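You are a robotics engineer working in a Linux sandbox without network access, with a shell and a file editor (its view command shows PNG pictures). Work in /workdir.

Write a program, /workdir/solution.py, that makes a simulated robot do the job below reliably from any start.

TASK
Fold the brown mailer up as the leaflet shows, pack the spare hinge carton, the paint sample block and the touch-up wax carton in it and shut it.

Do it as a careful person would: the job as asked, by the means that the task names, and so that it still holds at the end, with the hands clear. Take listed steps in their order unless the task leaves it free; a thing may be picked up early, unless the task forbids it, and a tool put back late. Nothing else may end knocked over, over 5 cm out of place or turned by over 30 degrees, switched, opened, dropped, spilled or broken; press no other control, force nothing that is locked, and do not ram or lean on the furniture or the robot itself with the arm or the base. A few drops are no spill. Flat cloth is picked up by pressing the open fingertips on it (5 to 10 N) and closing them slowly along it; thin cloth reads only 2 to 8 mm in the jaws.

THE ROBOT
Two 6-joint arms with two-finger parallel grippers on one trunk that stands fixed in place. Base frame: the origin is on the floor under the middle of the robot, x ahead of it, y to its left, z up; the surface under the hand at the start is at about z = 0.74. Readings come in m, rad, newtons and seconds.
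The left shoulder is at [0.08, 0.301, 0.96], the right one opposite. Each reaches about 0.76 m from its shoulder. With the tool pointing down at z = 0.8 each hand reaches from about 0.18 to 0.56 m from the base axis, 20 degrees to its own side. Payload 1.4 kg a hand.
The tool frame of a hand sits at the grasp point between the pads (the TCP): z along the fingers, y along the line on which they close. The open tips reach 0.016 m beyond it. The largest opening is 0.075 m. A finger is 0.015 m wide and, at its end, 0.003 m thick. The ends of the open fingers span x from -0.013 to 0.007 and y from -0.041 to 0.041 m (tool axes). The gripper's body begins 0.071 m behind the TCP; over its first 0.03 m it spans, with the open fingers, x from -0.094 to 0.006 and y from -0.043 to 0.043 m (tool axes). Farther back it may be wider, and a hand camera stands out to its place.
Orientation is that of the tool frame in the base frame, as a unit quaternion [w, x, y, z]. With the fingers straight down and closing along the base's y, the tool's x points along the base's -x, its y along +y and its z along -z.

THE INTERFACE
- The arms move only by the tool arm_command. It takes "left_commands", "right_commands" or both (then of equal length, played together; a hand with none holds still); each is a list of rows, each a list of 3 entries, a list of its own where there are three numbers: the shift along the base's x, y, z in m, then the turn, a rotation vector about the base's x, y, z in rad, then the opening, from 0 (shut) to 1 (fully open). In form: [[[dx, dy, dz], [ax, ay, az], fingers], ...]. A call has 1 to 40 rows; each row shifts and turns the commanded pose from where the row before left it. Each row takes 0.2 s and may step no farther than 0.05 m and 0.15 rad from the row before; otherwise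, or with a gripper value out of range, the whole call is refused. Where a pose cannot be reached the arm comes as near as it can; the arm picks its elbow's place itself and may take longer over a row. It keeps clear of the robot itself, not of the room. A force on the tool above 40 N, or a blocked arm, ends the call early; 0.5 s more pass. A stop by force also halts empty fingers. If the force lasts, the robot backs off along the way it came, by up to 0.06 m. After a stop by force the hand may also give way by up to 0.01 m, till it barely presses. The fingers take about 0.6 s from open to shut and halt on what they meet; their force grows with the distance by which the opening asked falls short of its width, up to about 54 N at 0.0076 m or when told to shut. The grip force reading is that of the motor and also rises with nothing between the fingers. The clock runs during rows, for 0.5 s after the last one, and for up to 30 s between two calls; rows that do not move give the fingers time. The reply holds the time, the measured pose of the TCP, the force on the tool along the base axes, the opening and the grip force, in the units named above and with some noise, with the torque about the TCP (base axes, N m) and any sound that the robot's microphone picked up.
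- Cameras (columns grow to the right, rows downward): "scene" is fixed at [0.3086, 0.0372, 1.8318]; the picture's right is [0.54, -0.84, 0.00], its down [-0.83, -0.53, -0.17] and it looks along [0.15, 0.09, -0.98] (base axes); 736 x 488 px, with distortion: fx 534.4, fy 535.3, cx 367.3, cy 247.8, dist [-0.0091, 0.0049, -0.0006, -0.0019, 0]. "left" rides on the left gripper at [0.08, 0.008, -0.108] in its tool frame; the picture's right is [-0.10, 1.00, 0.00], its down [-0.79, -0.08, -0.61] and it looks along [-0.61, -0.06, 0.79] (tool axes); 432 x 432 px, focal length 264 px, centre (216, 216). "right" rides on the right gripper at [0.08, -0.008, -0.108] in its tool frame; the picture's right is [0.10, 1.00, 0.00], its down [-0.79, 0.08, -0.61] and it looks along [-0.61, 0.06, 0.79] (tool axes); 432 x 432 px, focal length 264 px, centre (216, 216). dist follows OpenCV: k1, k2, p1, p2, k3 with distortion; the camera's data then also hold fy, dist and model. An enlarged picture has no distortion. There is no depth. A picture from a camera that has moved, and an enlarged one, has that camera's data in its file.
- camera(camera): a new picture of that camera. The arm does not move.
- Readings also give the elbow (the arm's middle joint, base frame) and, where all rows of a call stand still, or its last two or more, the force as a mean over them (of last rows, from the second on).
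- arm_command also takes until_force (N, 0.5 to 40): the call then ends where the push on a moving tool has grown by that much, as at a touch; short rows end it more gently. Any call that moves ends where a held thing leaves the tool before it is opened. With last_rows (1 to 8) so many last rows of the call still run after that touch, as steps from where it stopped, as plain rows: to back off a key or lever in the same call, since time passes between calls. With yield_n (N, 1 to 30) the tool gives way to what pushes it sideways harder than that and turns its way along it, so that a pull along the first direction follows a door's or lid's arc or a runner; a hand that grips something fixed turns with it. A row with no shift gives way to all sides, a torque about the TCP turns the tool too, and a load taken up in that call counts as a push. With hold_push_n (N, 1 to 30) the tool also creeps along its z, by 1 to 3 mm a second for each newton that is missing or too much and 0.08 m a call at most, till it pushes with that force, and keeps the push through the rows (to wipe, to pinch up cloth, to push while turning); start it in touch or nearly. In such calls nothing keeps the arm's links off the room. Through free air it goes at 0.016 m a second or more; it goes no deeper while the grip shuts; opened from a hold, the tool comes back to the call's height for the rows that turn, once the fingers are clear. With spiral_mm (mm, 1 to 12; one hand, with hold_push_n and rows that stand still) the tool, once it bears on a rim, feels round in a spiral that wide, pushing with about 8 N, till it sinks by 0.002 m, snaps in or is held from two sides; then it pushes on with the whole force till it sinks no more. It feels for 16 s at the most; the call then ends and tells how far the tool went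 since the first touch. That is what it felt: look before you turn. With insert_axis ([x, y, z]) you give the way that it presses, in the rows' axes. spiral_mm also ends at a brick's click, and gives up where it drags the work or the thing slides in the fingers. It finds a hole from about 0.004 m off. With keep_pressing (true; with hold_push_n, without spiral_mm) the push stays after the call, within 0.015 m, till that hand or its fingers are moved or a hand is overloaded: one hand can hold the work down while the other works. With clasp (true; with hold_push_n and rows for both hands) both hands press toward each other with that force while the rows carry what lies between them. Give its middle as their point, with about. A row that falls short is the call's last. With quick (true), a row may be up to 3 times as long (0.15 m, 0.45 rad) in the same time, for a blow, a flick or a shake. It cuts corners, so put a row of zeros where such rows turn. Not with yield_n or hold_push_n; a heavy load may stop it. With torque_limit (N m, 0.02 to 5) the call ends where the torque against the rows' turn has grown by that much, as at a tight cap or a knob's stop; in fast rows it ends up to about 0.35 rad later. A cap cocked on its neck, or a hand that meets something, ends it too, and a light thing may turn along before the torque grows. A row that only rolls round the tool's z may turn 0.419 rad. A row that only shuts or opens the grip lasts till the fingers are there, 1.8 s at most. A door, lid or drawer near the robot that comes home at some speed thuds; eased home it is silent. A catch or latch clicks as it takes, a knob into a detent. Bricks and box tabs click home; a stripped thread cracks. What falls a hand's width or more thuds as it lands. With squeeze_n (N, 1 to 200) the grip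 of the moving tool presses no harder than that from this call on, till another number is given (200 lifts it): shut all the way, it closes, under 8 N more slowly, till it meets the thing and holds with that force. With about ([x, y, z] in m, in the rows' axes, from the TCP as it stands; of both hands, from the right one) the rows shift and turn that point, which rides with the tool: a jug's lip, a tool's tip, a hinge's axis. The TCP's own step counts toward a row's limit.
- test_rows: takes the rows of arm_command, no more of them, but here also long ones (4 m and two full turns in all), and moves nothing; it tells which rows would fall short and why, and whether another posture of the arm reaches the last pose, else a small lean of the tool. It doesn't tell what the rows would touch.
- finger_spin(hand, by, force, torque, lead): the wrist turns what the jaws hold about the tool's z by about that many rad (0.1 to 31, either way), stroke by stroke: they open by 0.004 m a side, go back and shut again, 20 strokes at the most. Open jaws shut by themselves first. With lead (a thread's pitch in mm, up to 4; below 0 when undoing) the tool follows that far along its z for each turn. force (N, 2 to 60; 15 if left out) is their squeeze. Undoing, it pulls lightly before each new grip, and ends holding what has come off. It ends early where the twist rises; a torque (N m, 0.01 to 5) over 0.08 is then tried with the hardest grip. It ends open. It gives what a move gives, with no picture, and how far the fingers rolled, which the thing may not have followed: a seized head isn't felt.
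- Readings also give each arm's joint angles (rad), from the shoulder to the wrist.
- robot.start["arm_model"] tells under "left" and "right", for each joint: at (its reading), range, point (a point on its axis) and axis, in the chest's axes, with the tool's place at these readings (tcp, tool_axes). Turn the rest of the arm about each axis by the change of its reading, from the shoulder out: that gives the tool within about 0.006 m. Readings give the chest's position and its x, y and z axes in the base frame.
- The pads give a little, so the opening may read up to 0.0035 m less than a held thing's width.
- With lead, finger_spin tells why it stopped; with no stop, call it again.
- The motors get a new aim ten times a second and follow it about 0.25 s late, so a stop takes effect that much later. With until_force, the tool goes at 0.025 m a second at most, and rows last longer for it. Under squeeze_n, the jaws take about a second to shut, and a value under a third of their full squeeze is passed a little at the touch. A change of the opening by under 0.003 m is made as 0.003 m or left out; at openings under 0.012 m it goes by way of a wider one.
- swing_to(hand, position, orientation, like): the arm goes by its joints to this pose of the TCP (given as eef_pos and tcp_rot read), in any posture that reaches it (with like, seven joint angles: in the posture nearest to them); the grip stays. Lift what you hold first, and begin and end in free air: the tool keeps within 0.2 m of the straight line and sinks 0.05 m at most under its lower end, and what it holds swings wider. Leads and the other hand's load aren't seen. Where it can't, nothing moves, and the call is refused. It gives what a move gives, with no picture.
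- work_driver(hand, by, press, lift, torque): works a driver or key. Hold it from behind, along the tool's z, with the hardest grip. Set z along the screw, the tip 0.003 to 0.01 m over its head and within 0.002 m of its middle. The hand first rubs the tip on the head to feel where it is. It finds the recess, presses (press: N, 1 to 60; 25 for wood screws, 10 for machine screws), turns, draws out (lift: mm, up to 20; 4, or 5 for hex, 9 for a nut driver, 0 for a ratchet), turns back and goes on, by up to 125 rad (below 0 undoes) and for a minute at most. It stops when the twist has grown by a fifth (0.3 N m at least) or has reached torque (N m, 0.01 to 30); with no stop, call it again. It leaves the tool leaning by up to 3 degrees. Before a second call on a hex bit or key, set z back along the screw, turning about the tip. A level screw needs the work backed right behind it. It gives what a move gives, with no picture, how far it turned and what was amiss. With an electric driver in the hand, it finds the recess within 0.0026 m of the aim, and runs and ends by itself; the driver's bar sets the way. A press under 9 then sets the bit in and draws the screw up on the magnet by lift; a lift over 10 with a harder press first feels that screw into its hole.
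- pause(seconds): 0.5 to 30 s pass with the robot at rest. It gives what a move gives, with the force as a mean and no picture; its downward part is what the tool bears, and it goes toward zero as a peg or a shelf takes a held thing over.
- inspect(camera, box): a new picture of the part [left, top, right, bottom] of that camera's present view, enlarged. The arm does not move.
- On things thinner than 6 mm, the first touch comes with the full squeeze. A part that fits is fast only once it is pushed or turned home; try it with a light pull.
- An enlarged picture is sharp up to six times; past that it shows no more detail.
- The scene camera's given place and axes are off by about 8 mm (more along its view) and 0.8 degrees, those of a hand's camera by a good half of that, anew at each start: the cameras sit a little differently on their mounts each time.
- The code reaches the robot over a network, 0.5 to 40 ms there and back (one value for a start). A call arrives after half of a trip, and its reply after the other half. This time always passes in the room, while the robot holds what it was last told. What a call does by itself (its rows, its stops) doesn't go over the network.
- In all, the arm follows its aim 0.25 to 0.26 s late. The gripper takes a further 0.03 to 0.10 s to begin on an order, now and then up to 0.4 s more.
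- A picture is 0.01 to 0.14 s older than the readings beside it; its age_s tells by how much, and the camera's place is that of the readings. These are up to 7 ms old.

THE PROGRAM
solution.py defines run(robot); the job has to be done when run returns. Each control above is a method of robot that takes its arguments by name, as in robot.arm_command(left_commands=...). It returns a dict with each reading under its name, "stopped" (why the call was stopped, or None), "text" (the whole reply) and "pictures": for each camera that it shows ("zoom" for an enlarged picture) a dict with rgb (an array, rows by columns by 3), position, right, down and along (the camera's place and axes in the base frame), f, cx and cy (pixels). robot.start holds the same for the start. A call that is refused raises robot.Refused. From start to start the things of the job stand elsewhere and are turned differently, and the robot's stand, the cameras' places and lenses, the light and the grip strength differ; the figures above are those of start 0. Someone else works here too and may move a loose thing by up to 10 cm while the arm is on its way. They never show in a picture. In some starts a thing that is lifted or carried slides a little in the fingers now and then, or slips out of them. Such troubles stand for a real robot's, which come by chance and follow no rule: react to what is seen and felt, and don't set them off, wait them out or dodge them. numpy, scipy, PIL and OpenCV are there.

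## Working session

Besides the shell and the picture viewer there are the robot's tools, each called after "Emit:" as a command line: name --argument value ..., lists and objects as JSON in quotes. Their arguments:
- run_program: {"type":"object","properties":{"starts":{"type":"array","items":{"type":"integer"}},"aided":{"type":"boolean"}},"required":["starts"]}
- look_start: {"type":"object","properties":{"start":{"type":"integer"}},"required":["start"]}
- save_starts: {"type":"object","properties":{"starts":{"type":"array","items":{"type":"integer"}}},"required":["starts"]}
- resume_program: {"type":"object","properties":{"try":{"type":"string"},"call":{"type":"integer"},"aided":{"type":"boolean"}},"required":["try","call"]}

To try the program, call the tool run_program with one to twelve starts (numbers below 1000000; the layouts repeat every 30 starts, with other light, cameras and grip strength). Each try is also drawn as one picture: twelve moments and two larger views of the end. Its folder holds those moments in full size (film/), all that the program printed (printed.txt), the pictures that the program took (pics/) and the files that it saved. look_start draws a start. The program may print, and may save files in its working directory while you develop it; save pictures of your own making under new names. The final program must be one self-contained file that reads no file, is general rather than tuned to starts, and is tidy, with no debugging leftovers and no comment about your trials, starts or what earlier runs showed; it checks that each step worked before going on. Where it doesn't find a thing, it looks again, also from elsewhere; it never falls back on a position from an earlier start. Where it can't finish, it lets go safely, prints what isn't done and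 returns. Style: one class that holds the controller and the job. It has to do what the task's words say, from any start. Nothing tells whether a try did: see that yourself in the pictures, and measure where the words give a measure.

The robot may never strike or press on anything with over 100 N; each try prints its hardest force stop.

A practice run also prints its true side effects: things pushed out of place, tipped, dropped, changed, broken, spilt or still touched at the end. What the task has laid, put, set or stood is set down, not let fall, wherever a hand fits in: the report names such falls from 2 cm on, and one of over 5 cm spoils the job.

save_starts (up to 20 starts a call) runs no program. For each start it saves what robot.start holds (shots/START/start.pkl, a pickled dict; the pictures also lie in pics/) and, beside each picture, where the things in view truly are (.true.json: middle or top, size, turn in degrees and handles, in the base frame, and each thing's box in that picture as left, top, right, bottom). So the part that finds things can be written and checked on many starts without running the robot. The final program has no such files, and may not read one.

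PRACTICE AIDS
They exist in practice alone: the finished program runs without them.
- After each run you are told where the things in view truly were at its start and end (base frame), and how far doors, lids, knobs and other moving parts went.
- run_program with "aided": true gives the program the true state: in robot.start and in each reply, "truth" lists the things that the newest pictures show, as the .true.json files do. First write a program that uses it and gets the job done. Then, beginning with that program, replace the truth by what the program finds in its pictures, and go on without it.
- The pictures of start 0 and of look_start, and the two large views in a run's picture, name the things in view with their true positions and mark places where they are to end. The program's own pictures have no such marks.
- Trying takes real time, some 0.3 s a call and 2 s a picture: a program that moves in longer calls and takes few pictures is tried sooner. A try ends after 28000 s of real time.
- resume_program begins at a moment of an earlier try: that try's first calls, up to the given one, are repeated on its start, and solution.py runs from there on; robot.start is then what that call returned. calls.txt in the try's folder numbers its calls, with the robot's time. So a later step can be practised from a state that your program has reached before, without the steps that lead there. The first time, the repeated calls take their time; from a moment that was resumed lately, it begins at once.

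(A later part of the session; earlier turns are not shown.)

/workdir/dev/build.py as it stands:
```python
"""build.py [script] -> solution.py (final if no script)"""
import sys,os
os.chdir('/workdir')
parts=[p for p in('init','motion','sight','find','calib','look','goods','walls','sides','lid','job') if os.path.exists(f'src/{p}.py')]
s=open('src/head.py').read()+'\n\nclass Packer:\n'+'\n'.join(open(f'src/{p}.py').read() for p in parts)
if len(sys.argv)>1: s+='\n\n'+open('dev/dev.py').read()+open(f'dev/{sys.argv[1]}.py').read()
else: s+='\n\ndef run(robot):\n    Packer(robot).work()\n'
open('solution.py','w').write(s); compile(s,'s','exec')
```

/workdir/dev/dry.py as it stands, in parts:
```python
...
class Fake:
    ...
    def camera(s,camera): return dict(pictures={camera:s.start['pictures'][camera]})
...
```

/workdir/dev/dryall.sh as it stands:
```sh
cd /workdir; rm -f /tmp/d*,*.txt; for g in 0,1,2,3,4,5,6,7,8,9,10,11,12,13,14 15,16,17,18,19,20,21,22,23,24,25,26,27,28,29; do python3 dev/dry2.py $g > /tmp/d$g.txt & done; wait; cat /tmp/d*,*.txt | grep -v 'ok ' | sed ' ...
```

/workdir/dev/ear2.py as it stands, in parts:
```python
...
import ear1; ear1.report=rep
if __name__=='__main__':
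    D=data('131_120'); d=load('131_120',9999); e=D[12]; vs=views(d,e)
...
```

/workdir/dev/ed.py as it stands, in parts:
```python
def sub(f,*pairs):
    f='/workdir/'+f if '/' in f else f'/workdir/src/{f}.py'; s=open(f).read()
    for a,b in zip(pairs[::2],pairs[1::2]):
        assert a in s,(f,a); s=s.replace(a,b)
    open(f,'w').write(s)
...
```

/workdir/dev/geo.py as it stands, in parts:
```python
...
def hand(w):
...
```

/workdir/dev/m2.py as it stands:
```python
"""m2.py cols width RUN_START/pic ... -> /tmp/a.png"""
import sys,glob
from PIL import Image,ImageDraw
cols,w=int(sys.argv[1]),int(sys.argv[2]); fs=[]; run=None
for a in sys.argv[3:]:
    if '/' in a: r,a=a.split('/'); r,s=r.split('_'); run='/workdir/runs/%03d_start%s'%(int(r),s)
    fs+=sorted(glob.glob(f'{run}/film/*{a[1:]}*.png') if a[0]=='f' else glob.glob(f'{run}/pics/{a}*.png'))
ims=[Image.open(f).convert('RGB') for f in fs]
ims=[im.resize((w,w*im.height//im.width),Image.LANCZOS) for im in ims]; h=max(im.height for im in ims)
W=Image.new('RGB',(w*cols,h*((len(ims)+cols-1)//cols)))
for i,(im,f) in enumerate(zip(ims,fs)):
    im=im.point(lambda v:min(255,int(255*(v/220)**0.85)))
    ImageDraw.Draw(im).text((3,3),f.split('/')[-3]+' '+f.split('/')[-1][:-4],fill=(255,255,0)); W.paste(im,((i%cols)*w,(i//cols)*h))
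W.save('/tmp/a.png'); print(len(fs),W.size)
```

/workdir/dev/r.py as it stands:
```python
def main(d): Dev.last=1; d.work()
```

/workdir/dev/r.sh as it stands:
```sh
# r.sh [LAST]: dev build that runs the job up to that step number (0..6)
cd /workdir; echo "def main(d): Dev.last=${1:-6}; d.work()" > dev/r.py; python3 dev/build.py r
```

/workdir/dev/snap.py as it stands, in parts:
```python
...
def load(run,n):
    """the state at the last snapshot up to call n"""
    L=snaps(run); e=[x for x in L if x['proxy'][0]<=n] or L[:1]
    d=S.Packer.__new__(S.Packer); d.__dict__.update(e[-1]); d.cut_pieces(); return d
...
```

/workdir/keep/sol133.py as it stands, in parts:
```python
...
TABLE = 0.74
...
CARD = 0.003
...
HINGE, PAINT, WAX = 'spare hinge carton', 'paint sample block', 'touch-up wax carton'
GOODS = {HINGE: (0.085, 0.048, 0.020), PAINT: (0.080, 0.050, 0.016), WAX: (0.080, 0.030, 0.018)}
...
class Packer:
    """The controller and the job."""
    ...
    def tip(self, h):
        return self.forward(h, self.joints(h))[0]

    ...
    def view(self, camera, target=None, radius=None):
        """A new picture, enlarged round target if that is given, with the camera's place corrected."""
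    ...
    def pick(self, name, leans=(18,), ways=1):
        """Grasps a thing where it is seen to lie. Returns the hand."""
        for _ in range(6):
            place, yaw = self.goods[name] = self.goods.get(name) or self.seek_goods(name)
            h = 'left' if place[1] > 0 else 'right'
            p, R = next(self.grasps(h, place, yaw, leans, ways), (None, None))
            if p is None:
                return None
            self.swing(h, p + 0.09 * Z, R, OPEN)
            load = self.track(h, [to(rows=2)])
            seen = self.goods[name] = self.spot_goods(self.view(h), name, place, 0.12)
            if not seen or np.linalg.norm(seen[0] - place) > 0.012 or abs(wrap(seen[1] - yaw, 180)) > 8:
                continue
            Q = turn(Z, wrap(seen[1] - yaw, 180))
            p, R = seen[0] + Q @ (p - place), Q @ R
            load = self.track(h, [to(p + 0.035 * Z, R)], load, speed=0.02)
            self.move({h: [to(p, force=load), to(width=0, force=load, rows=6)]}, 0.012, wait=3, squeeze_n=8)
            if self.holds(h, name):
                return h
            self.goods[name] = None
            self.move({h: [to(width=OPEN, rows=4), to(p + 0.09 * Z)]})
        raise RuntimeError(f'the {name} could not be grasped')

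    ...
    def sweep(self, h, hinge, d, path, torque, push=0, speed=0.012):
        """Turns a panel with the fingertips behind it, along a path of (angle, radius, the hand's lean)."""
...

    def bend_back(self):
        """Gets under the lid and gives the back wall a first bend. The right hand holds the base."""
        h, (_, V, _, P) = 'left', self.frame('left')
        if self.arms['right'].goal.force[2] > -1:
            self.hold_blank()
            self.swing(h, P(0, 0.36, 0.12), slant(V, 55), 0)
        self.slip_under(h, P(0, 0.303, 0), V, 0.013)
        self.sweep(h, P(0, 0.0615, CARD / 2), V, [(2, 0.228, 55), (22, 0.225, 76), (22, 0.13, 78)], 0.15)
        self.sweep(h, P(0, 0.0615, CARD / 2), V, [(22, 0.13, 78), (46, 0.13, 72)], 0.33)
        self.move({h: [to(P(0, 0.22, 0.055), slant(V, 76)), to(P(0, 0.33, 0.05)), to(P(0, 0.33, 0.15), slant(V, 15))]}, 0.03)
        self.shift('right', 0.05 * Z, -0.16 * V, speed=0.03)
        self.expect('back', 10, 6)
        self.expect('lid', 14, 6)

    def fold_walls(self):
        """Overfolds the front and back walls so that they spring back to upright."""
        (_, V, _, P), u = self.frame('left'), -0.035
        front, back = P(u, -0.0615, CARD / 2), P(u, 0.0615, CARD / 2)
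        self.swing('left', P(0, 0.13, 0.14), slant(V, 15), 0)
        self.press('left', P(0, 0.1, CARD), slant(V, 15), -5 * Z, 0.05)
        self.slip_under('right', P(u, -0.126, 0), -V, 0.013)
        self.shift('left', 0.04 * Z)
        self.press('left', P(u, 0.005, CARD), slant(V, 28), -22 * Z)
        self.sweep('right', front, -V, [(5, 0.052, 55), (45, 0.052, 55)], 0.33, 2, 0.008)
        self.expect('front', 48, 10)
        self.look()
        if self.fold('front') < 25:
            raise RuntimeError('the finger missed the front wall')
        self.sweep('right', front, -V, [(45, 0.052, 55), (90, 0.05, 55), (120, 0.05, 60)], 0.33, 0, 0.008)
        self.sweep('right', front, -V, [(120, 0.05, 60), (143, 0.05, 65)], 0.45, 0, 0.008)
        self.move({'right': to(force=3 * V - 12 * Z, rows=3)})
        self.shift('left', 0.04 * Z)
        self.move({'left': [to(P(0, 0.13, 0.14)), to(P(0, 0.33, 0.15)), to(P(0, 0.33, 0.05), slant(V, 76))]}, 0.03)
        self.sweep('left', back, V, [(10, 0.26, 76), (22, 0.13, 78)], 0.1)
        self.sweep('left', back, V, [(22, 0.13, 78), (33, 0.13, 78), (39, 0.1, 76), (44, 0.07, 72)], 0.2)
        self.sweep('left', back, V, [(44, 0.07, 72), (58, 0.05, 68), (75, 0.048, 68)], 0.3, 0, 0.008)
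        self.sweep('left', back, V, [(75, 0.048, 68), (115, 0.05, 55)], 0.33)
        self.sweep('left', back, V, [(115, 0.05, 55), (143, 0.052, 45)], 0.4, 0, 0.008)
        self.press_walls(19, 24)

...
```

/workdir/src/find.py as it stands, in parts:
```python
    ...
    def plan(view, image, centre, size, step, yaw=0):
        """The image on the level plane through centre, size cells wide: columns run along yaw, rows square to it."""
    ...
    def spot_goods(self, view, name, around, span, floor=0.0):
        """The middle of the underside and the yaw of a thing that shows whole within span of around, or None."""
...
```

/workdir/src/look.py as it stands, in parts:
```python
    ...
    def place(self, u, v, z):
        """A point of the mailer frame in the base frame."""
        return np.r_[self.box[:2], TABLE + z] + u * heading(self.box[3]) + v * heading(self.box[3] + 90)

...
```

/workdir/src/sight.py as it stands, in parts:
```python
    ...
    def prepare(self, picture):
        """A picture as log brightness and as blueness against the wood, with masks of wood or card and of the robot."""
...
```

```bash
cd /workdir && ls runs/133_start54/pics | grep png | head -70 | tr '\n' ' '; sed -n '75,150p' runs/133_start54/calls.txt | cut -c1-60 | paste - - -
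```

```text
000_left.png 000_right.png 000_scene.png 007_scene.png 008_zoom.png 009_zoom.png 013_left.png 015_left.png 018_left.png 020_left.png 023_left.png 025_left.png 027_left.png 030_left.png 032_left.png 035_left.png 039_left.png 041_left.png 043_left.png 046_left.png 048_left.png 051_left.png 057_right.png 059_right.png 062_right.png 064_right.png 067_right.png 069_right.png 073_right.png 076_right.png 078_right.png 080_right.png 083_right.png 085_right.png 088_right.png 090_right.png 093_right.png 095_right.png 099_zoom.png 1014_zoom.png 1015_scene.png 1016_zoom.png 1019_left.png 1022_scene.png 1023_zoom.png 1026_left.png 1029_scene.png 102_zoom.png 1030_zoom.png 1033_left.png 1036_scene.png 1037_zoom.png 103_scene.png 1040_left.png 1043_scene.png 1044_zoom.png 1047_left.png 104_zoom.png 1050_scene.png 1051_zoom.png 1054_left.png 105_scene.png 1069_zoom.png 106_zoom.png 1070_scene.png 1071_zoom.png 1074_left.png 1077_scene.png 1078_zoom.png 107_scene.png 75 136.2 s arm_command	76 136.2 s camera	77 137.1 s arm_command
78 141.3 s arm_command	79 141.4 s inspect	80 142.2 s swing_to
81 142.9 s swing_to	82 143.0 s inspect	83 143.1 s camera
84 143.2 s inspect	85 143.3 s camera	86 143.3 s inspect
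87 143.4 s camera	88 146.0 s arm_command	89 146.0 s camera
90 147.4 s arm_command	91 148.3 s arm_command	92 148.3 s camera
93 149.5 s arm_command	94 156.1 s arm_command	95 159.4 s arm_command
96 160.2 s arm_command	97 161.3 s arm_command	98 163.0 s arm_command
99 164.8 s arm_command	100 164.8 s camera	101 164.8 s inspect
102 169.1 s arm_command	103 169.9 s arm_command	104 171.4 s arm_command
105 174.2 s arm_command	106 175.7 s arm_command	107 175.7 s inspect
108 176.6 s arm_command	109 177.3 s arm_command	110 181.9 s arm_command
111 181.9 s camera	112 182.0 s inspect	113 187.6 s arm_command
114 188.5 s arm_command	115 188.5 s camera	116 189.3 s arm_command
117 194.8 s arm_command	118 194.9 s camera	119 194.9 s inspect
120 200.5 s arm_command	121 201.4 s arm_command	122 201.5 s camera
123 202.2 s arm_command	124 207.8 s arm_command	125 207.8 s camera
126 207.9 s inspect	127 213.5 s arm_command	128 214.4 s arm_command
129 214.4 s camera	130 215.2 s arm_command	131 220.8 s arm_command
132 220.8 s camera	133 220.9 s inspect	134 226.4 s arm_command
135 227.4 s arm_command	136 227.4 s camera	137 228.2 s arm_command
138 233.7 s arm_command	139 233.8 s camera	140 233.8 s inspect
141 239.4 s arm_command	142 240.3 s arm_command	143 240.4 s camera
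144 241.1 s arm_command	145 246.7 s arm_command	146 246.7 s camera
147 246.8 s inspect	148 252.4 s arm_command	149 253.3 s arm_command
150 253.4 s camera		
```

```bash
cd /workdir && ls runs/133_start54/pics | grep png | sort -n | sed -n '40,62p' | tr '\n' ' '; grep -n "def spot_goods" -B22 -A48 src/find.py; python3 dev/m2.py 4 460 133_54/000_scene 133_54/1015 133_54/1016 133_54/1019 133_54/106_ 133_54/131_ 133_54/132_ 133_54/135_
```

```text
102_zoom.png 103_scene.png 104_zoom.png 105_scene.png 106_zoom.png 107_scene.png 109_right.png 112_right.png 122_right.png 123_zoom.png 130_zoom.png 134_scene.png 135_zoom.png 138_left.png 142_scene.png 143_zoom.png 146_left.png 150_scene.png 151_zoom.png 154_left.png 158_scene.png 159_zoom.png 162_left.png 52-                cv2.line(stencils[int(run[1] > run[0])], a.tolist(), b.tolist(), 4 if kind == SLOT else 1)
53-        reach, found = round(span / step), []
54-        wood = cv2.erode(cv2.morphologyEx(view.wood.astype(np.uint8), cv2.MORPH_CLOSE, np.ones((7, 7))), np.ones((5, 5)))
55-        for yaw in yaws:
56-            shade, mask = (self.plan(view, im, centre, 2 * (half + reach) + 1, step, yaw) for im in (view.shade, wood))
57-            score = 0
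58-            for across, stencil in enumerate(stencils):
59-                level = gaussian_filter1d(shade, 4, axis=1 - across)
60-                valley = np.clip((gaussian_filter1d(level, 2.5, axis=across) - level) / 0.01, 0, 2.5)
61-                valley = gaussian_filter1d(valley, 1.2, axis=across)
62-                valley = (valley - gaussian_filter1d(valley, 6, axis=across)) * mask
63-                score = score + cv2.matchTemplate(valley.astype(np.float32), stencil, cv2.TM_CCORR)
64-            _, best, _, (i, j) = cv2.minMaxLoc(score)
65-            found.append((best, *(centre + step * ((i - reach) * heading(yaw) + (j - reach) * heading(yaw + 90)))[:2], yaw))
66-        return [f[1:] for f in sorted(found, reverse=True)[:4]]
67-
68-    def seek_blank(self, view, centre, span, yaws, eye_spread):
69-        """The best fit among the candidates."""
70-        fits = [self.fit([view], np.r_[x, y, 0, yaw, np.zeros(len(NAMES) + 1)], np.zeros((len(NAMES) + 5, 6)), [eye_spread])
71-                for x, y, yaw in self.blank_candidates(view, centre, span, yaws)]
72-        return max(fits, key=lambda f: f.score)
73-
74:    def spot_goods(self, view, name, around, span, floor=0.0):
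75-        """The middle of the underside and the yaw of a thing that shows whole within span of around, or None."""
76-        length, width, height = GOODS[name]
77-        step, size = 0.001, 2 * round(span / 0.001) + 121
78-        bottom, top = (np.array([*around[:2], TABLE + floor + z]) for z in (0, height))
79-        if name == PAINT:
80-            shade = self.plan(view, view.shade, top, size, step)
81-            ground = cv2.morphologyEx(shade, cv2.MORPH_OPEN, np.ones((23, 23)))
82-            mask = (shade - ground > 0.55) & (ground > 1) & (self.plan(view, view.tint, top, size, step) > 0.15)
83-            length, width = LABEL
84-        else:
85-            colour = cv2.morphologyEx(self.coloured(view, name), cv2.MORPH_OPEN, np.ones((2, 2)), anchor=(0, 0))
86-            upper, lower = (cv2.morphologyEx(self.plan(view, colour, p, size, step), cv2.MORPH_CLOSE, np.ones((17, 17)))
87-                            for p in (top, bottom))
88-            mask = np.minimum(upper, lower) > 0.5
89-        found = []
90-        for blob in cv2.findContours(cv2.morphologyEx(mask.astype(np.uint8), cv2.MORPH_CLOSE, np.ones((5, 5))),
91-                                     cv2.RETR_EXTERNAL, cv2.CHAIN_APPROX_SIMPLE)[0]:
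92-            middle, (a, b), yaw = cv2.minAreaRect(blob)
93-            a, b, yaw = (a, b, yaw) if a > b else (b, a, yaw + 90)
94-            misfit = max(abs((a + 1) * step - length), abs((b + 1) * step - width))
95-            place = bottom + step * np.r_[np.array(middle) - size // 2, 0]
96-            if misfit > 0.008 or cv2.contourArea(cv2.convexHull(blob)) < 0.78 * a * b:
97-                continue
98-            if name == PAINT:
99-                around_label = self.plan(view, view.tint, place + height * Z, 141, step, yaw)
100-                if (around_label[50:91, 35:106] < 0.1).mean() > 0.35 or (around_label < 0.15).mean() < 0.35:
101-                    continue
102-            found.append((misfit, place, yaw))
103-        return min(found, key=lambda f: f[0])[1:] if found else None
104-
105-    @staticmethod
106-    def coloured(view, name):
107-        """Where a picture has the colour of that thing: blue, yellow or grey."""
108-        return {HINGE: view.tint > 0.52, WAX: view.tint < -0.27, PAINT: (view.tint > 0.2) & (view.tint < 0.52)}[name].astype(np.uint8)
6 (1840, 920)
```

View /tmp/a.png

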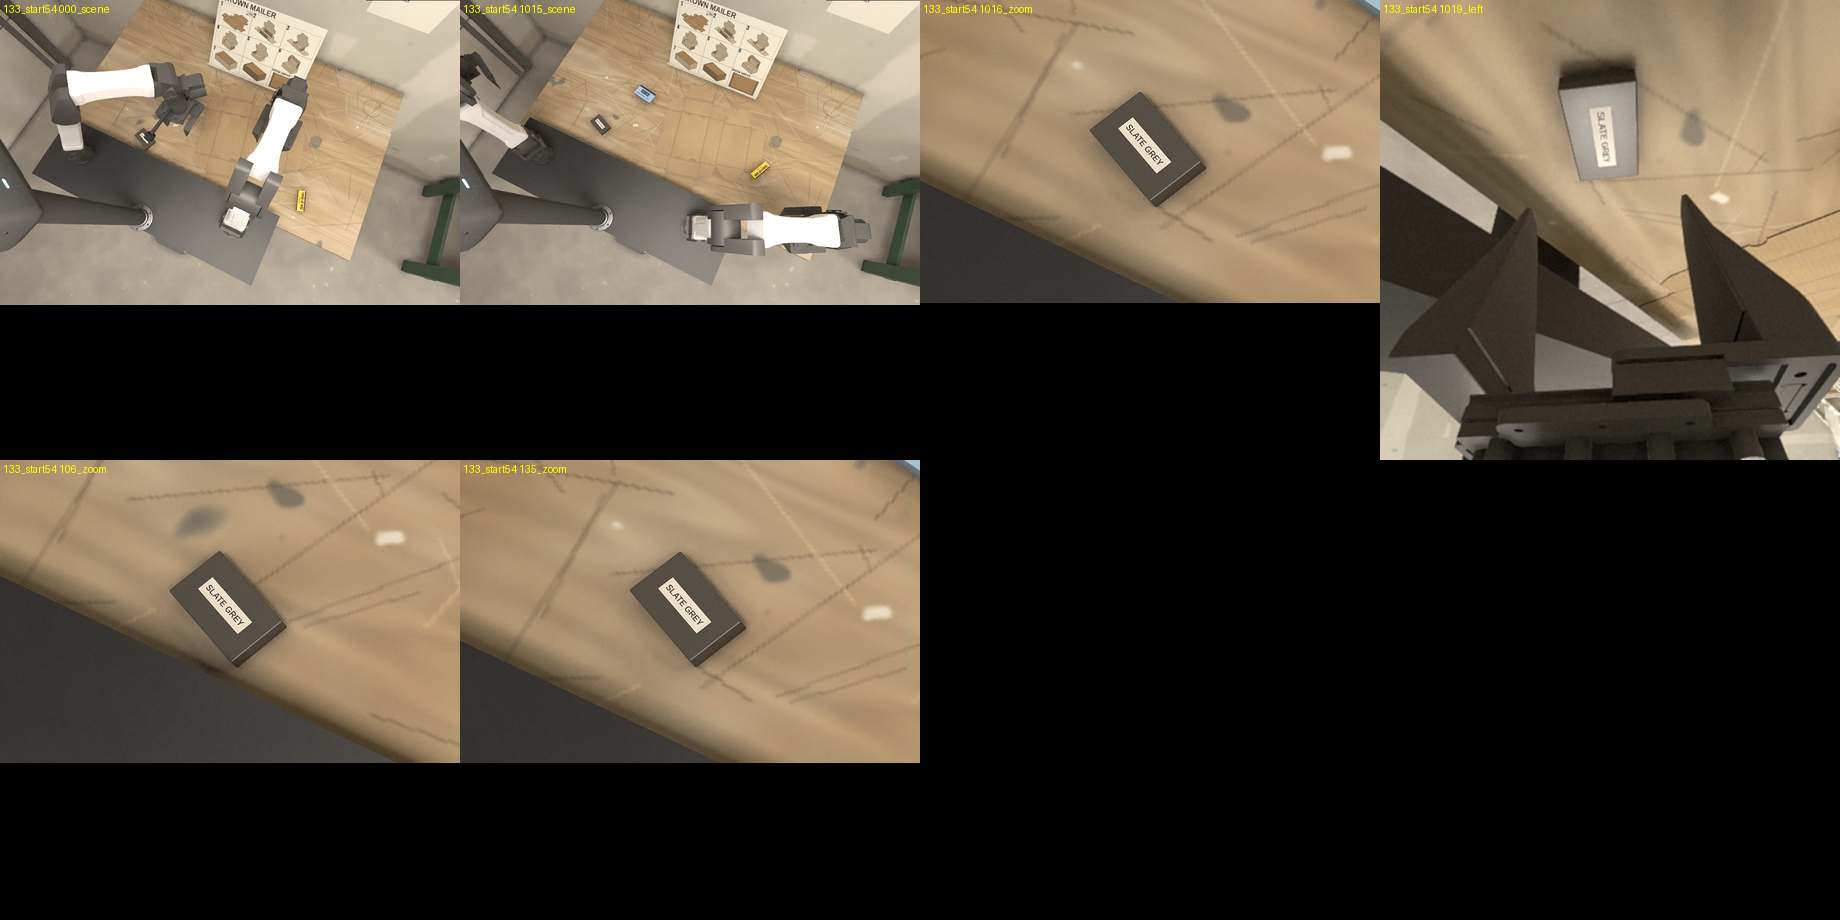

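```bash
cd /workdir && cat > dev/gl1.py <<'EOF'
import sys,json; sys.path.insert(0,'/workdir/dev')
from snap import *
from PIL import Image
d=load('132_24',9999)
def pic(path):
    j=json.load(open(path+'.json')); j['rgb']=np.array(Image.open(path+'.png').convert('RGB')); return d.prepare(j)
for n in ('138_left','146_left','1019_left'):
    v=pic('/workdir/runs/133_start54/pics/'+n); top=np.array([0.274,0.228,S.TABLE+0.016])
    sh=d.plan(v,v.shade,top,161,0.001); g=cv2.morphologyEx(sh,cv2.MORPH_OPEN,np.ones((23,23))); t=d.plan(v,v.tint,top,161,0.001)
    print(n,d.spot_goods(v,S.PAINT,top,0.12),np.percentile((sh-g)[50:110,50:110],[50,80,90,99]))
cv2.imwrite('/tmp/a.png',cv2.resize(np.hstack([np.clip((sh-g)*400,0,255),np.clip(t*400,0,255)]).astype(np.uint8),None,fx=3,fy=3))
EOF
python3 dev/gl1.py; sed -n '178,200p' runs/133_start161/calls.txt | paste - - -; sed -n '/LOOK8/,/LOOK9/p' runs/132_start131/log.txt | cut -c1-120
```

```text
138_left None [0.05631757 0.2012641  0.36003585 0.44493121]
146_left None [0.06430626 0.20201426 0.36384306 0.45948934]
1019_left None [0.06286383 0.20785437 0.36658344 0.45007341]
178 336.9 s arm_command	179 338.0 s arm_command	180 340.0 s arm_command
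181 341.1 s arm_command	182 343.9 s arm_command	183 345.4 s arm_command
184 346.6 s arm_command	185 348.2 s arm_command	186 350.1 s arm_command
187 350.2 s inspect	188 353.8 s arm_command	189 355.4 s arm_command
190 356.5 s arm_command	191 358.3 s arm_command	192 363.4 s arm_command
193 367.2 s arm_command	194 370.6 s arm_command	195 373.1 s arm_command
196 375.1 s arm_command	197 376.8 s arm_command	198 379.6 s arm_command
199 390.1 s pause	200 396.1 s arm_command	
#190 LOOK8 s s87 0s 0,0/-0.6  | FW=51 BW=10 L=14 @378,-90/-3
#191    sweep<fold_walls<fold r e[-8  2 -3] F[ 0  6 -3] w0  FW=123 BW=10 L=14 @378,-90/-3
#192    sweep<fold_walls<fold r e[-8 -2 -2] F[ 0  5 -7] w0  FW=143 BW=10 L=14 FE-=-16 FE+=-16 @378,-90/-3
#193    fold_walls<fold<act r e[-8 -1 -1] F[  0   3 -12] w0  FW=144 BW=10 L=14 FE-=-20 FE+=-20 @378,-90/-3
#194    shift<fold_walls<fold l e[-1 -5  2] F[0 0 0] w0  FW=146 BW=10 L=14 FE-=-22 FE+=-22 @378,-90/-3
#195    fold_walls<fold<act l e[-3  2 -6] F[0 0 0] w0  FW=147 BW=10 L=14 FE-=-24 FE+=-24 @378,-90/-3
#196    sweep<fold_walls<fold l e[-6 -2  0] F[ 0 -1  0] w0  FW=148 BW=14 L=20 FE-=-28 FE+=-24? @378,-92/-4
#197    sweep<fold_walls<fold l e[6 2 2] F[ 0 -4  0] w0  FW=148 BW=41 L=19 FE-=-28 FE+=-24? @378,-93/-4
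#198    sweep<fold_walls<fold l e[ 5 -6  8] F[ 0 -6  2] w0  FW=149 BW=82 L=15 FE-=-29 FE+=-24? @378,-93/-4
#199    sweep<fold_walls<fold l e[  9 -13  14] F[ 0 -6 -3] w0  FW=149 BW=117 L=15 FE-=-29 FE+=-24? @378,-93/-4
#200    sweep<fold_walls<fold l e[10 -9 13] F[ 0 -5 -6] w0  FW=149 BW=138 L=13 FE-=-30 BE-=-3 FE+=-24? BE+=-3 @378,-93/-
#201    press_walls<fold_walls<fold l e[  9 -15   8] F[  0  -6 -24] w0 r e[-7  0 -4] F[  0   6 -19] w0  FW=150 BW=146 L=
#203    press_walls<fold_walls<fold l e[-2  1 -4] F[0 0 0] w0 r e[ 2  2 -2] F[0 0 0] w0  FW=91 BW=90 L=-2 FE-=-25 BE-=-2
#206 LOOK9 slr s127 2s 1,-1/0.1 BE+:1(-22) | FW=91 BW=90 L=-2 FE-=-25 BE-=-22 FE+=-25 BE+=-22 @379,-89/-4
```

```bash
cd /workdir && cat > solution.py <<'EOF'
def run(robot):
    for c in ('scene', 'left', 'right'):
        r = robot.camera(camera=c)
        print({t['name'][13:]: round(t['now']) for t in r.get('truth', []) if 'now' in t and abs(t['now']) > 1})
    raise SystemExit
EOF
```

```text
(no output)
```

Emit:
resume_program --try "133_start161" --call 193 --aided true

```text
start 161: the program ran to its end; ended at 367 s after 3 calls; force stops 0; side effects: spares front is still touched; spares flap is still touched; picture: runs/134_start161/film.png
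truly, at the start (base frame, m): brown mailer middle [0.336, -0.181, 0.741], turned -28.0 degrees; spare hinge carton middle [0.509, 0.265, 0.75], turned -149.0 degrees; brown mailer inside top [0.337, -0.178, 0.743], turned -28.0 degrees; paint sample block middle [0.324, 0.186, 0.748], turned -30.0 degrees; touch-up wax carton middle [0.433, -0.402, 0.749], turned -137.0 degrees; brown mailer front wall middle [0.292, -0.264, 0.741], turned to 0.0 degrees (shut 90.0, open 0.0); brown mailer left lid wing middle [0.32, 0.039, 0.741], turned to 0.0 degrees (shut 90.0, open 0.0); brown mailer left back ear middle [0.266, -0.04, 0.741], turned to 0.0 degrees (shut 90.0, open 0.0); brown mailer right front ear middle [0.405, -0.322, 0.741], turned to -0.0 degrees (shut 90.0, open 0.0); brown mailer left front ear middle [0.18, -0.204, 0.741], turned to -0.0 degrees (shut 90.0, open 0.0); brown mailer right outer wall middle [0.456, -0.244, 0.741], turned to 0.0 degrees (shut 90.0, open 0.0); brown mailer back wall middle [0.379, -0.098, 0.741], turned to -0.0 degrees (shut 90.0, open 0.0); brown mailer left outer wall middle [0.215, -0.118, 0.741], turned to 0.0 degrees (shut 90.0, open 0.0); brown mailer lid middle [0.422, -0.016, 0.741], turned to -0.0 degrees (shut 90.0, open 0.0); brown mailer left wall top middle [0.184, -0.101, 0.741], turned to 0.0 degrees (shut 90.0, open 0.0); brown mailer left inner wall middle [0.152, -0.085, 0.741], turned to 0.0 degrees (shut 90.0, open 0.0)
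truly, at the end (base frame, m): brown mailer middle [0.376, -0.082, 0.741], turned -1.0 degrees; spare hinge carton middle [0.497, 0.437, 0.75], turned -162.0 degrees; brown mailer inside top [0.376, -0.078, 0.743], turned -1.0 degrees; brown mailer front wall middle [0.375, -0.116, 0.758], turned to 149.0 degrees (shut 90.0, open 0.0); brown mailer tuck flap middle [0.382, 0.151, 0.838], turned to -37.8 degrees (shut 90.0, open 0.0); brown mailer lid middle [0.381, 0.083, 0.787], turned to 49.5 degrees (shut 90.0, open 0.0); brown mailer left front ear middle [0.251, -0.121, 0.769], turned to -30.0 degrees (shut 90.0, open 0.0); brown mailer left lid wing middle [0.264, 0.087, 0.788], turned to -0.0 degrees (shut 90.0, open 0.0); brown mailer left outer wall middle [0.24, -0.078, 0.742], turned to 0.0 degrees (shut 90.0, open 0.0); brown mailer left wall top middle [0.204, -0.078, 0.742], turned to 0.0 degrees (shut 90.0, open 0.0); brown mailer back wall middle [0.379, 0.012, 0.741], turned to -0.0 degrees (shut 90.0, open 0.0); brown mailer left back ear middle [0.251, 0.014, 0.742], turned to 0.2 degrees (shut 90.0, open 0.0); brown mailer left inner wall middle [0.169, -0.077, 0.742], turned to -0.0 degrees (shut 90.0, open 0.0); brown mailer right lid wing middle [0.497, 0.081, 0.788], turned to -0.0 degrees (shut 90.0, open 0.0); brown mailer right front ear middle [0.499, -0.127, 0.769], turned to -30.0 degrees (shut 90.0, open 0.0); brown mailer right outer wall middle [0.512, -0.085, 0.742], turned to 0.1 degrees (shut 90.0, open 0.0)
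truly, parts that move: brown mailer front wall turns from 90 (shut) to 0 (open) degrees: 0 at the start, 0 to 149 on the way, 149 at the end; brown mailer left lid wing turns from 90 (shut) to 0 (open) degrees: 0 at the start, 0 to 0 on the way, -0 at the end; brown mailer left back ear turns from 90 (shut) to 0 (open) degrees: 0 at the start, 0 to 0.2 on the way, 0.2 at the end; brown mailer right front ear turns from 90 (shut) to 0 (open) degrees: -0 at the start, -30 to -0 on the way, -30 at the end; brown mailer left front ear turns from 90 (shut) to 0 (open) degrees: -0 at the start, -30 to -0 on the way, -30 at the end; brown mailer right outer wall turns from 90 (shut) to 0 (open) degrees: 0 at the start, 0 to 0.1 on the way, 0.1 at the end; brown mailer back wall turns from 90 (shut) to 0 (open) degrees: -0 at the start, -0 to 32.4 on the way, -0 at the end; brown mailer left outer wall turns from 90 (shut) to 0 (open) degrees: 0 at the start, 0 to 0.3 on the way, 0 at the end
{'front wall': 149, 'tuck flap': -34, 'lid': 48, 'left front ear': -30}
{'front wall': 149, 'tuck flap': -36, 'lid': 49, 'left front ear': -30, 'right front ear': -30}
{'front wall': 149, 'tuck flap': -37, 'lid': 49, 'left front ear': -30, 'right front ear': -30}
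```

```bash
cd /workdir && cp keep/sol133.py solution.py; ls -d runs/134*; ls runs/134*/pics | grep png | tail -4; ls runs/134*/film
```

```text
runs/134_start161
230_scene.png
231_left.png
232_right.png
00_0s.png
01_26s.png
02_54s.png
03_74s.png
04_92s.png
05_118s.png
06_143s.png
07_180s.png
08_211s.png
09_261s.png
10_331s.png
11_367s.png
```

```bash
cd /workdir && python3 - <<'EOF'
from PIL import Image
r='runs/134_start161/'
a=Image.open(r+'film/11_367s.png').convert('RGB'); print(a.size)
f=Image.open(r+'film.png').convert('RGB'); print(f.size)
ims=[a.resize((900,900*a.height//a.width)),Image.open(r+'pics/231_left.png').convert('RGB').resize((600,600))]
W=Image.new('RGB',(1500,600)); W.paste(ims[0],(0,0)); W.paste(ims[1],(900,0)); W.save('/tmp/a.png')
EOF
```

```text
(640, 400)
(1280, 1000)
```

View /tmp/a.png

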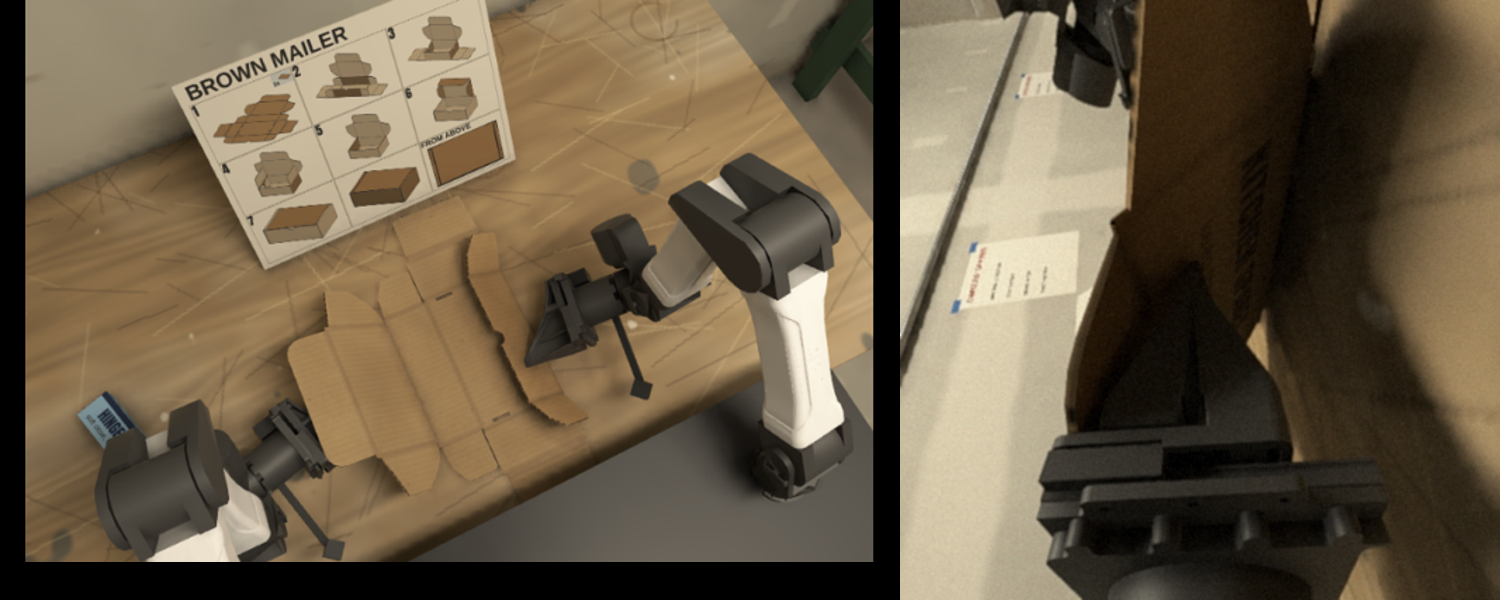

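```bash
cd /workdir; cat > /tmp/e.py <<'EOF'
import sys; sys.path.insert(0,'dev')
from ed import *
sub('walls',"""        self.sweep('left', back, V, [(10, 0.26, 76), (22, 0.13, 78)], 0.1)
        self.sweep('left', back, V, [(22, 0.13, 78), (33, 0.13, 78), (39, 0.1, 76), (44, 0.07, 72)], 0.2)
""","""        self.reach_under(back, V, (10, 0.26, 76), (14, 0.215, 76), (34, 0.205, 78), (34, 0.13, 78))
        self.sweep('left', back, V, [(34, 0.13, 78), (39, 0.1, 76), (44, 0.07, 72)], 0.2)
""","""        self.sweep(h, P(0, 0.0615, CARD / 2), V, [(2, 0.228, 55), (22, 0.225, 76), (22, 0.13, 78)], 0.15)
        self.sweep(h, P(0, 0.0615, CARD / 2), V, [(22, 0.13, 78), (46, 0.13, 72)], 0.33)
""","""        self.reach_under(P(0, 0.0615, CARD / 2), V, (2, 0.228, 55), (25, 0.225, 76), (25, 0.13, 78))
        self.sweep(h, P(0, 0.0615, CARD / 2), V, [(25, 0.13, 78), (46, 0.13, 72)], 0.33)
""","""    def bend_back(self):
""","""    def reach_under(self, hinge, d, *path):
        \"\"\"Lifts the lid by its flap and then slides the left hand in, so that the flap's edge clears the finger's base.\"\"\"
        self.sweep('left', hinge, d, path, 0.15)
        if np.linalg.norm((self.tip('left') - self.arms['left'].goal.p)[1:]) > 0.018:
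            raise RuntimeError('the flap has caught on the hand')

    def bend_back(self):
""")
sub('find',"""            mask = (shade - ground > 0.55) & (ground > 1) & (self.plan(view, view.tint, top, size, step) > 0.15)
""","""            mask = (shade - ground > contrast) & (ground > 1) & (self.plan(view, view.tint, top, size, step) > 0.15)
""","def spot_goods(self, view, name, around, span, floor=0.0):","def spot_goods(self, view, name, around, span, contrast=0.55):",
'''or None."""
        length, width, height = GOODS[name]
        step, size = 0.001, 2 * round(span / 0.001) + 121
        bottom, top = (np.array([*around[:2], TABLE + floor + z]) for z in (0, height))''',
'''or None.

        The paint block is known by its label, which stands out less where the block's top has a glare."""
        length, width, height = GOODS[name]
        step, size = 0.001, 2 * round(span / 0.001) + 121
        bottom, top = (np.array([*around[:2], TABLE + z]) for z in (0, height))''',
"""        return min(found, key=lambda f: f[0])[1:] if found else None
""","""        if not found and name == PAINT and contrast > 0.3:
            return self.spot_goods(view, name, around, span, contrast / 2)
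        return min(found, key=lambda f: f[0])[1:] if found else None
""")
sub('goods','''        """Grasps a thing where it is seen to lie. Returns the hand."""
''','''        """Grasps a thing where it is seen to lie. Returns the hand.

        If the hand's camera misses it twice and it has been found again in between, that place counts."""
        missed = None
''',"""            seen = self.goods[name] = self.spot_goods(self.view(h), name, place, 0.12)
""","""            seen = self.spot_goods(self.view(h), name, place, 0.12)
            if not seen and missed is not None and np.linalg.norm(place - missed) < 0.006:
                seen = place, yaw
            self.goods[name], missed = seen, None if seen else place
""")
EOF
grep -n "spot_goods(" src/*.py | cut -c1-170; python3 /tmp/e.py; sh dev/r.sh 1; python3 dev/gl1.py; cat > dev/gl2.py <<'EOF'
"""low-contrast label finds vs truth in saved starts and in run pictures"""
import sys,json; sys.path.insert(0,'/workdir/dev')
from snap import *
from PIL import Image
from multiprocessing import Pool
d=load('132_24',9999)
def pic(path):
    j=json.load(open(path+'.json')); j['rgb']=np.array(Image.open(path+'.png').convert('RGB')); return d.prepare(j)
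def one(f):
    v=pic(f[:-4]); out=[]
    for y in (0.35,-0.35,0):
        a=d.spot_goods(v,S.PAINT,np.array([0.45,y]),0.36,0.275)
        if a:
            b=d.spot_goods(v,S.PAINT,np.array([0.45,y]),0.36,0.55)
            hi=S.Packer.spot_goods.__get__(type('o',(),dict(plan=staticmethod(d.plan),spot_goods=lambda *x:None))())(v,S.PAINT,np.array([0.45,y]),0.36)
            out.append((f[14:],y,S.mm(a[0][:2]).tolist(),hi and S.mm(hi[0][:2]).tolist()))
    return out
if __name__=='__main__':
    fs=[]
    for r in sorted(glob.glob('/workdir/runs/1[23][039]_start*'))[-36:]:
        L=sorted(glob.glob(r+'/pics/*.png'),key=lambda p:int(p.split('/')[-1].split('_')[0]))
        fs+=[p for p in L if 'zoom' not in p][33:120:5]
    print(len(fs))
    with Pool(2) as P: R=sum(P.map(one,fs),[])
    print(len(R),'finds;',sum(r[3] is not None and np.abs(np.subtract(r[2],r[3])).max()<3 for r in R),'agree')
    for r in R:
        if r[3] is None or np.abs(np.subtract(r[2],r[3])).max()>=3: print(r)
EOF
time python3 dev/gl2.py; cp keep/sol133.py solution.py
```

```text
src/find.py:74:    def spot_goods(self, view, name, around, span, floor=0.0):
src/goods.py:8:            found = self.spot_goods(whole, name, np.array([0.45, y]), 0.36)
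src/goods.py:9:            found = found and self.spot_goods(self.view('scene', found[0], 0.12), name, found[0], 0.03)
src/goods.py:16:                found = self.spot_goods(self.view(h), name, p, 0.22)
src/goods.py:59:            seen = self.goods[name] = self.spot_goods(self.view(h), name, place, 0.12)
src/goods.py:179:                self.goods[name] = self.spot_goods(self.view(h), name, spot, 0.05)
138_left (array([0.267, 0.231, 0.74 ]), 69.07550048828125) [0.056 0.201 0.36  0.445]
146_left (array([0.266, 0.23 , 0.74 ]), 68.96248626708984) [0.064 0.202 0.364 0.459]
1019_left (array([0.266, 0.231, 0.74 ]), 68.74949645996094) [0.063 0.208 0.367 0.45 ]
396
222 finds; 113 agree
('129_start32/pics/373_right.png', 0.35, [504, 250], [369, 529])
('129_start32/pics/373_right.png', 0, [504, 250], None)
('129_start33/pics/108_scene.png', 0.35, [751, 149], [345, 326])
('129_start33/pics/108_scene.png', 0, [751, 149], [345, 326])
('129_start34/pics/139_left.png', -0.35, [615, -142], None)
('129_start34/pics/139_left.png', 0, [615, -142], [590, 319])
('129_start34/pics/518_right.png', 0.35, [497, 352], None)
('129_start34/pics/518_right.png', 0, [497, 352], None)
('129_start44/pics/108_scene.png', 0.35, [740, 175], [326, 444])
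('129_start44/pics/108_scene.png', 0, [740, 175], None)
('129_start46/pics/108_scene.png', 0, [747, 223], None)
('129_start46/pics/402_left.png', 0, [371, -394], None)
('129_start49/pics/106_scene.png', 0.35, [717, 64], [472, 256])
('129_start49/pics/106_scene.png', 0, [717, 64], [472, 256])
('129_start57/pics/138_left.png', 0.35, [413, 372], [724, 314])
('129_start57/pics/138_left.png', 0, [413, 372], [724, 314])
('129_start57/pics/313_right.png', 0.35, [381, 417], None)
('129_start57/pics/396_right.png', 0.35, [527, 278], None)
('129_start57/pics/396_right.png', 0, [527, 278], None)
('129_start57/pics/450_left.png', -0.35, [593, -322], None)
('129_start57/pics/450_left.png', 0, [593, -322], None)
('130_start120/pics/187_left.png', -0.35, [633, -672], None)
('130_start120/pics/271_right.png', 0.35, [700, 450], None)
('130_start125/pics/379_right.png', 0.35, [524, 295], None)
('130_start125/pics/379_right.png', 0, [524, 295], None)
('130_start128/pics/094_right.png', 0.35, [288, 454], None)
('130_start128/pics/459_right.png', 0.35, [367, 392], None)
('130_start128/pics/459_right.png', 0, [367, 392], None)
('130_start131/pics/722_right.png', 0.35, [790, -66], [416, 33])
('130_start131/pics/814_left.png', -0.35, [415, -147], None)
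('130_start131/pics/814_left.png', 0, [415, -147], None)
('130_start131/pics/847_left.png', 0.35, [307, 254], None)
('130_start131/pics/847_left.png', 0, [307, 254], None)
('130_start132/pics/109_right.png', 0, [710, 400], None)
('130_start132/pics/674_left.png', 0.35, [850, 232], None)
('130_start132/pics/674_left.png', 0, [850, 232], None)
('130_start135/pics/109_scene.png', -0.35, [770, 49], None)
('130_start135/pics/438_right.png', 0.35, [354, 379], None)
('130_start135/pics/438_right.png', 0, [354, 379], None)
('130_start137/pics/107_scene.png', 0.35, [854, -20], [579, 303])
('130_start137/pics/107_scene.png', -0.35, [854, -20], None)
('130_start137/pics/107_scene.png', 0, [854, -20], [579, 303])
('130_start137/pics/352_left.png', -0.35, [254, -88], None)
('130_start137/pics/352_left.png', 0, [254, -88], None)
('130_start137/pics/489_left.png', -0.35, [504, -748], None)
('130_start138/pics/110_scene.png', 0, [646, 221], None)
('133_start51/pics/105_scene.png', -0.35, [812, 47], None)
('133_start52/pics/123_scene.png', -0.35, [757, 43], None)
('133_start53/pics/503_right.png', 0.35, [411, 364], None)
('133_start53/pics/503_right.png', 0, [411, 364], None)
('133_start53/pics/529_right.png', -0.35, [850, -337], None)
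('133_start53/pics/529_right.png', 0, [850, -337], [410, 365])
('133_start53/pics/563_left.png', 0.35, [447, -66], [450, -66])
('133_start54/pics/090_right.png', -0.35, [659, -206], None)
('133_start54/pics/090_right.png', 0, [659, -206], None)
('133_start54/pics/107_scene.png', 0.35, [662, -2], [228, 166])
('133_start54/pics/107_scene.png', -0.35, [662, -2], None)
('133_start54/pics/107_scene.png', 0, [662, -2], [228, 166])
('133_start54/pics/138_left.png', 0.35, [267, 231], None)
('133_start54/pics/138_left.png', 0, [267, 231], None)
('133_start54/pics/158_scene.png', 0.35, [662, -2], [274, 216])
('133_start54/pics/158_scene.png', -0.35, [662, -2], None)
('133_start54/pics/158_scene.png', 0, [662, -2], [274, 216])
('133_start54/pics/178_left.png', 0.35, [266, 231], None)
('133_start54/pics/178_left.png', 0, [266, 231], None)
('133_start54/pics/209_scene.png', 0.35, [662, -2], [274, 216])
('133_start54/pics/209_scene.png', -0.35, [662, -2], None)
('133_start54/pics/209_scene.png', 0, [662, -2], [274, 216])
('133_start54/pics/227_left.png', 0.35, [266, 230], None)
('133_start54/pics/227_left.png', 0, [266, 230], None)
('133_start54/pics/258_scene.png', 0.35, [662, -2], [274, 216])
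('133_start54/pics/258_scene.png', -0.35, [662, -2], None)
('133_start54/pics/258_scene.png', 0, [662, -2], [274, 216])
('133_start54/pics/276_left.png', 0.35, [266, 230], None)
('133_start54/pics/276_left.png', 0, [266, 230], None)
('133_start54/pics/307_scene.png', 0.35, [662, -2], [274, 216])
('133_start54/pics/307_scene.png', -0.35, [662, -2], None)
('133_start54/pics/307_scene.png', 0, [662, -2], [274, 216])
('133_start54/pics/325_left.png', 0.35, [266, 230], None)
('133_start54/pics/325_left.png', 0, [266, 230], None)
('133_start54/pics/342_scene.png', 0.35, [662, -2], [274, 216])
('133_start54/pics/342_scene.png', -0.35, [662, -2], None)
('133_start54/pics/342_scene.png', 0, [662, -2], [274, 216])
('133_start54/pics/373_left.png', 0.35, [266, 231], None)
('133_start54/pics/373_left.png', 0, [266, 231], None)
('133_start54/pics/390_scene.png', 0.35, [662, -2], [274, 216])
('133_start54/pics/390_scene.png', -0.35, [662, -2], None)
('133_start54/pics/390_scene.png', 0, [662, -2], [274, 216])
('133_start54/pics/436_scene.png', 0.35, [662, -2], [274, 216])
('133_start54/pics/436_scene.png', -0.35, [662, -2], None)
('133_start54/pics/436_scene.png', 0, [662, -2], [274, 216])
('133_start54/pics/448_scene.png', 0.35, [662, -1], [274, 216])
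('133_start54/pics/448_scene.png', -0.35, [662, -1], None)
('133_start54/pics/448_scene.png', 0, [662, -1], [274, 216])
('133_start54/pics/466_left.png', 0.35, [266, 231], None)
('133_start54/pics/466_left.png', 0, [266, 231], None)
('133_start54/pics/496_scene.png', 0.35, [662, -2], [274, 216])
('133_start54/pics/496_scene.png', -0.35, [662, -2], None)
('133_start54/pics/496_scene.png', 0, [662, -2], [274, 216])
('133_start63/pics/463_right.png', 0.35, [332, 382], None)
('133_start63/pics/463_right.png', 0, [332, 382], None)
('133_start66/pics/211_left.png', 0.35, [738, -48], None)
('133_start74/pics/088_right.png', -0.35, [374, -222], None)
('133_start74/pics/088_right.png', 0, [374, -222], None)
('133_start74/pics/107_scene.png', 0.35, [689, 287], [296, 423])
('133_start74/pics/107_scene.png', 0, [689, 287], None)
('133_start74/pics/367_right.png', 0.35, [357, 494], None)
('133_start74/pics/611_right.png', 0.35, [843, 100], [406, 44])
('133_start74/pics/611_right.png', 0, [843, 100], [406, 44])
real	0m16.048s
user	0m28.946s
sys	0m1.124s
```

```bash
cd /workdir && cat > /tmp/e.py <<'EOF'
import sys; sys.path.insert(0,'dev')
from ed import *
sub('find',"""        if not found and name == PAINT and contrast > 0.3:
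            return self.spot_goods(view, name, around, span, contrast / 2)
""","","""        The paint block is known by its label, which stands out less where the block's top has a glare.""",
"""        The paint block is known by its label, which has to be brighter than the block by contrast.""")
sub('goods',"""            seen = self.spot_goods(self.view(h), name, place, 0.12)
""","""            view = self.view(h)
            seen = self.spot_goods(view, name, place, 0.12) or self.spot_goods(view, name, place, 0, 0.27)
""","""If the hand's camera misses it twice and it has been found again in between, that place counts.""",
"""Glare can hide it from the hand's camera; then it counts if it is found twice at the same place.""")
EOF
python3 /tmp/e.py; sed -i 's/d.spot_goods(v,S.PAINT,top,0.12)/d.spot_goods(v,S.PAINT,top,0,0.27)/' dev/gl1.py; sh dev/r.sh; python3 dev/gl1.py; sh dev/dryall.sh; sed -n '/def pick/,/could not be grasped/p' src/goods.py; sh dev/r.sh 1
```

```text
138_left (array([0.267, 0.231, 0.74 ]), 68.74949645996094) [0.056 0.201 0.36  0.445]
146_left (array([0.266, 0.23 , 0.74 ]), 68.96248626708984) [0.064 0.202 0.364 0.459]
1019_left (array([0.266, 0.231, 0.74 ]), 68.74949645996094) [0.063 0.208 0.367 0.45 ]
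30
    def pick(self, name, leans=(18,), ways=1):
        """Grasps a thing where it is seen to lie. Returns the hand.

        Glare can hide it from the hand's camera; then it counts if it is found twice at the same place."""
        missed = None
        for _ in range(6):
            place, yaw = self.goods[name] = self.goods.get(name) or self.seek_goods(name)
            h = 'left' if place[1] > 0 else 'right'
            p, R = next(self.grasps(h, place, yaw, leans, ways), (None, None))
            if p is None:
                return None
            self.swing(h, p + 0.09 * Z, R, OPEN)
            load = self.track(h, [to(rows=2)])
            view = self.view(h)
            seen = self.spot_goods(view, name, place, 0.12) or self.spot_goods(view, name, place, 0, 0.27)
            if not seen and missed is not None and np.linalg.norm(place - missed) < 0.006:
                seen = place, yaw
            self.goods[name], missed = seen, None if seen else place
            if not seen or np.linalg.norm(seen[0] - place) > 0.012 or abs(wrap(seen[1] - yaw, 180)) > 8:
                continue
            Q = turn(Z, wrap(seen[1] - yaw, 180))
            p, R = seen[0] + Q @ (p - place), Q @ R
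            load = self.track(h, [to(p + 0.035 * Z, R)], load, speed=0.02)
            self.move({h: [to(p, force=load), to(width=0, force=load, rows=6)]}, 0.012, wait=3, squeeze_n=8)
            if self.holds(h, name):
                return h
            self.goods[name] = None
            self.move({h: [to(width=OPEN, rows=4), to(p + 0.09 * Z)]})
        raise RuntimeError(f'the {name} could not be grasped')
```

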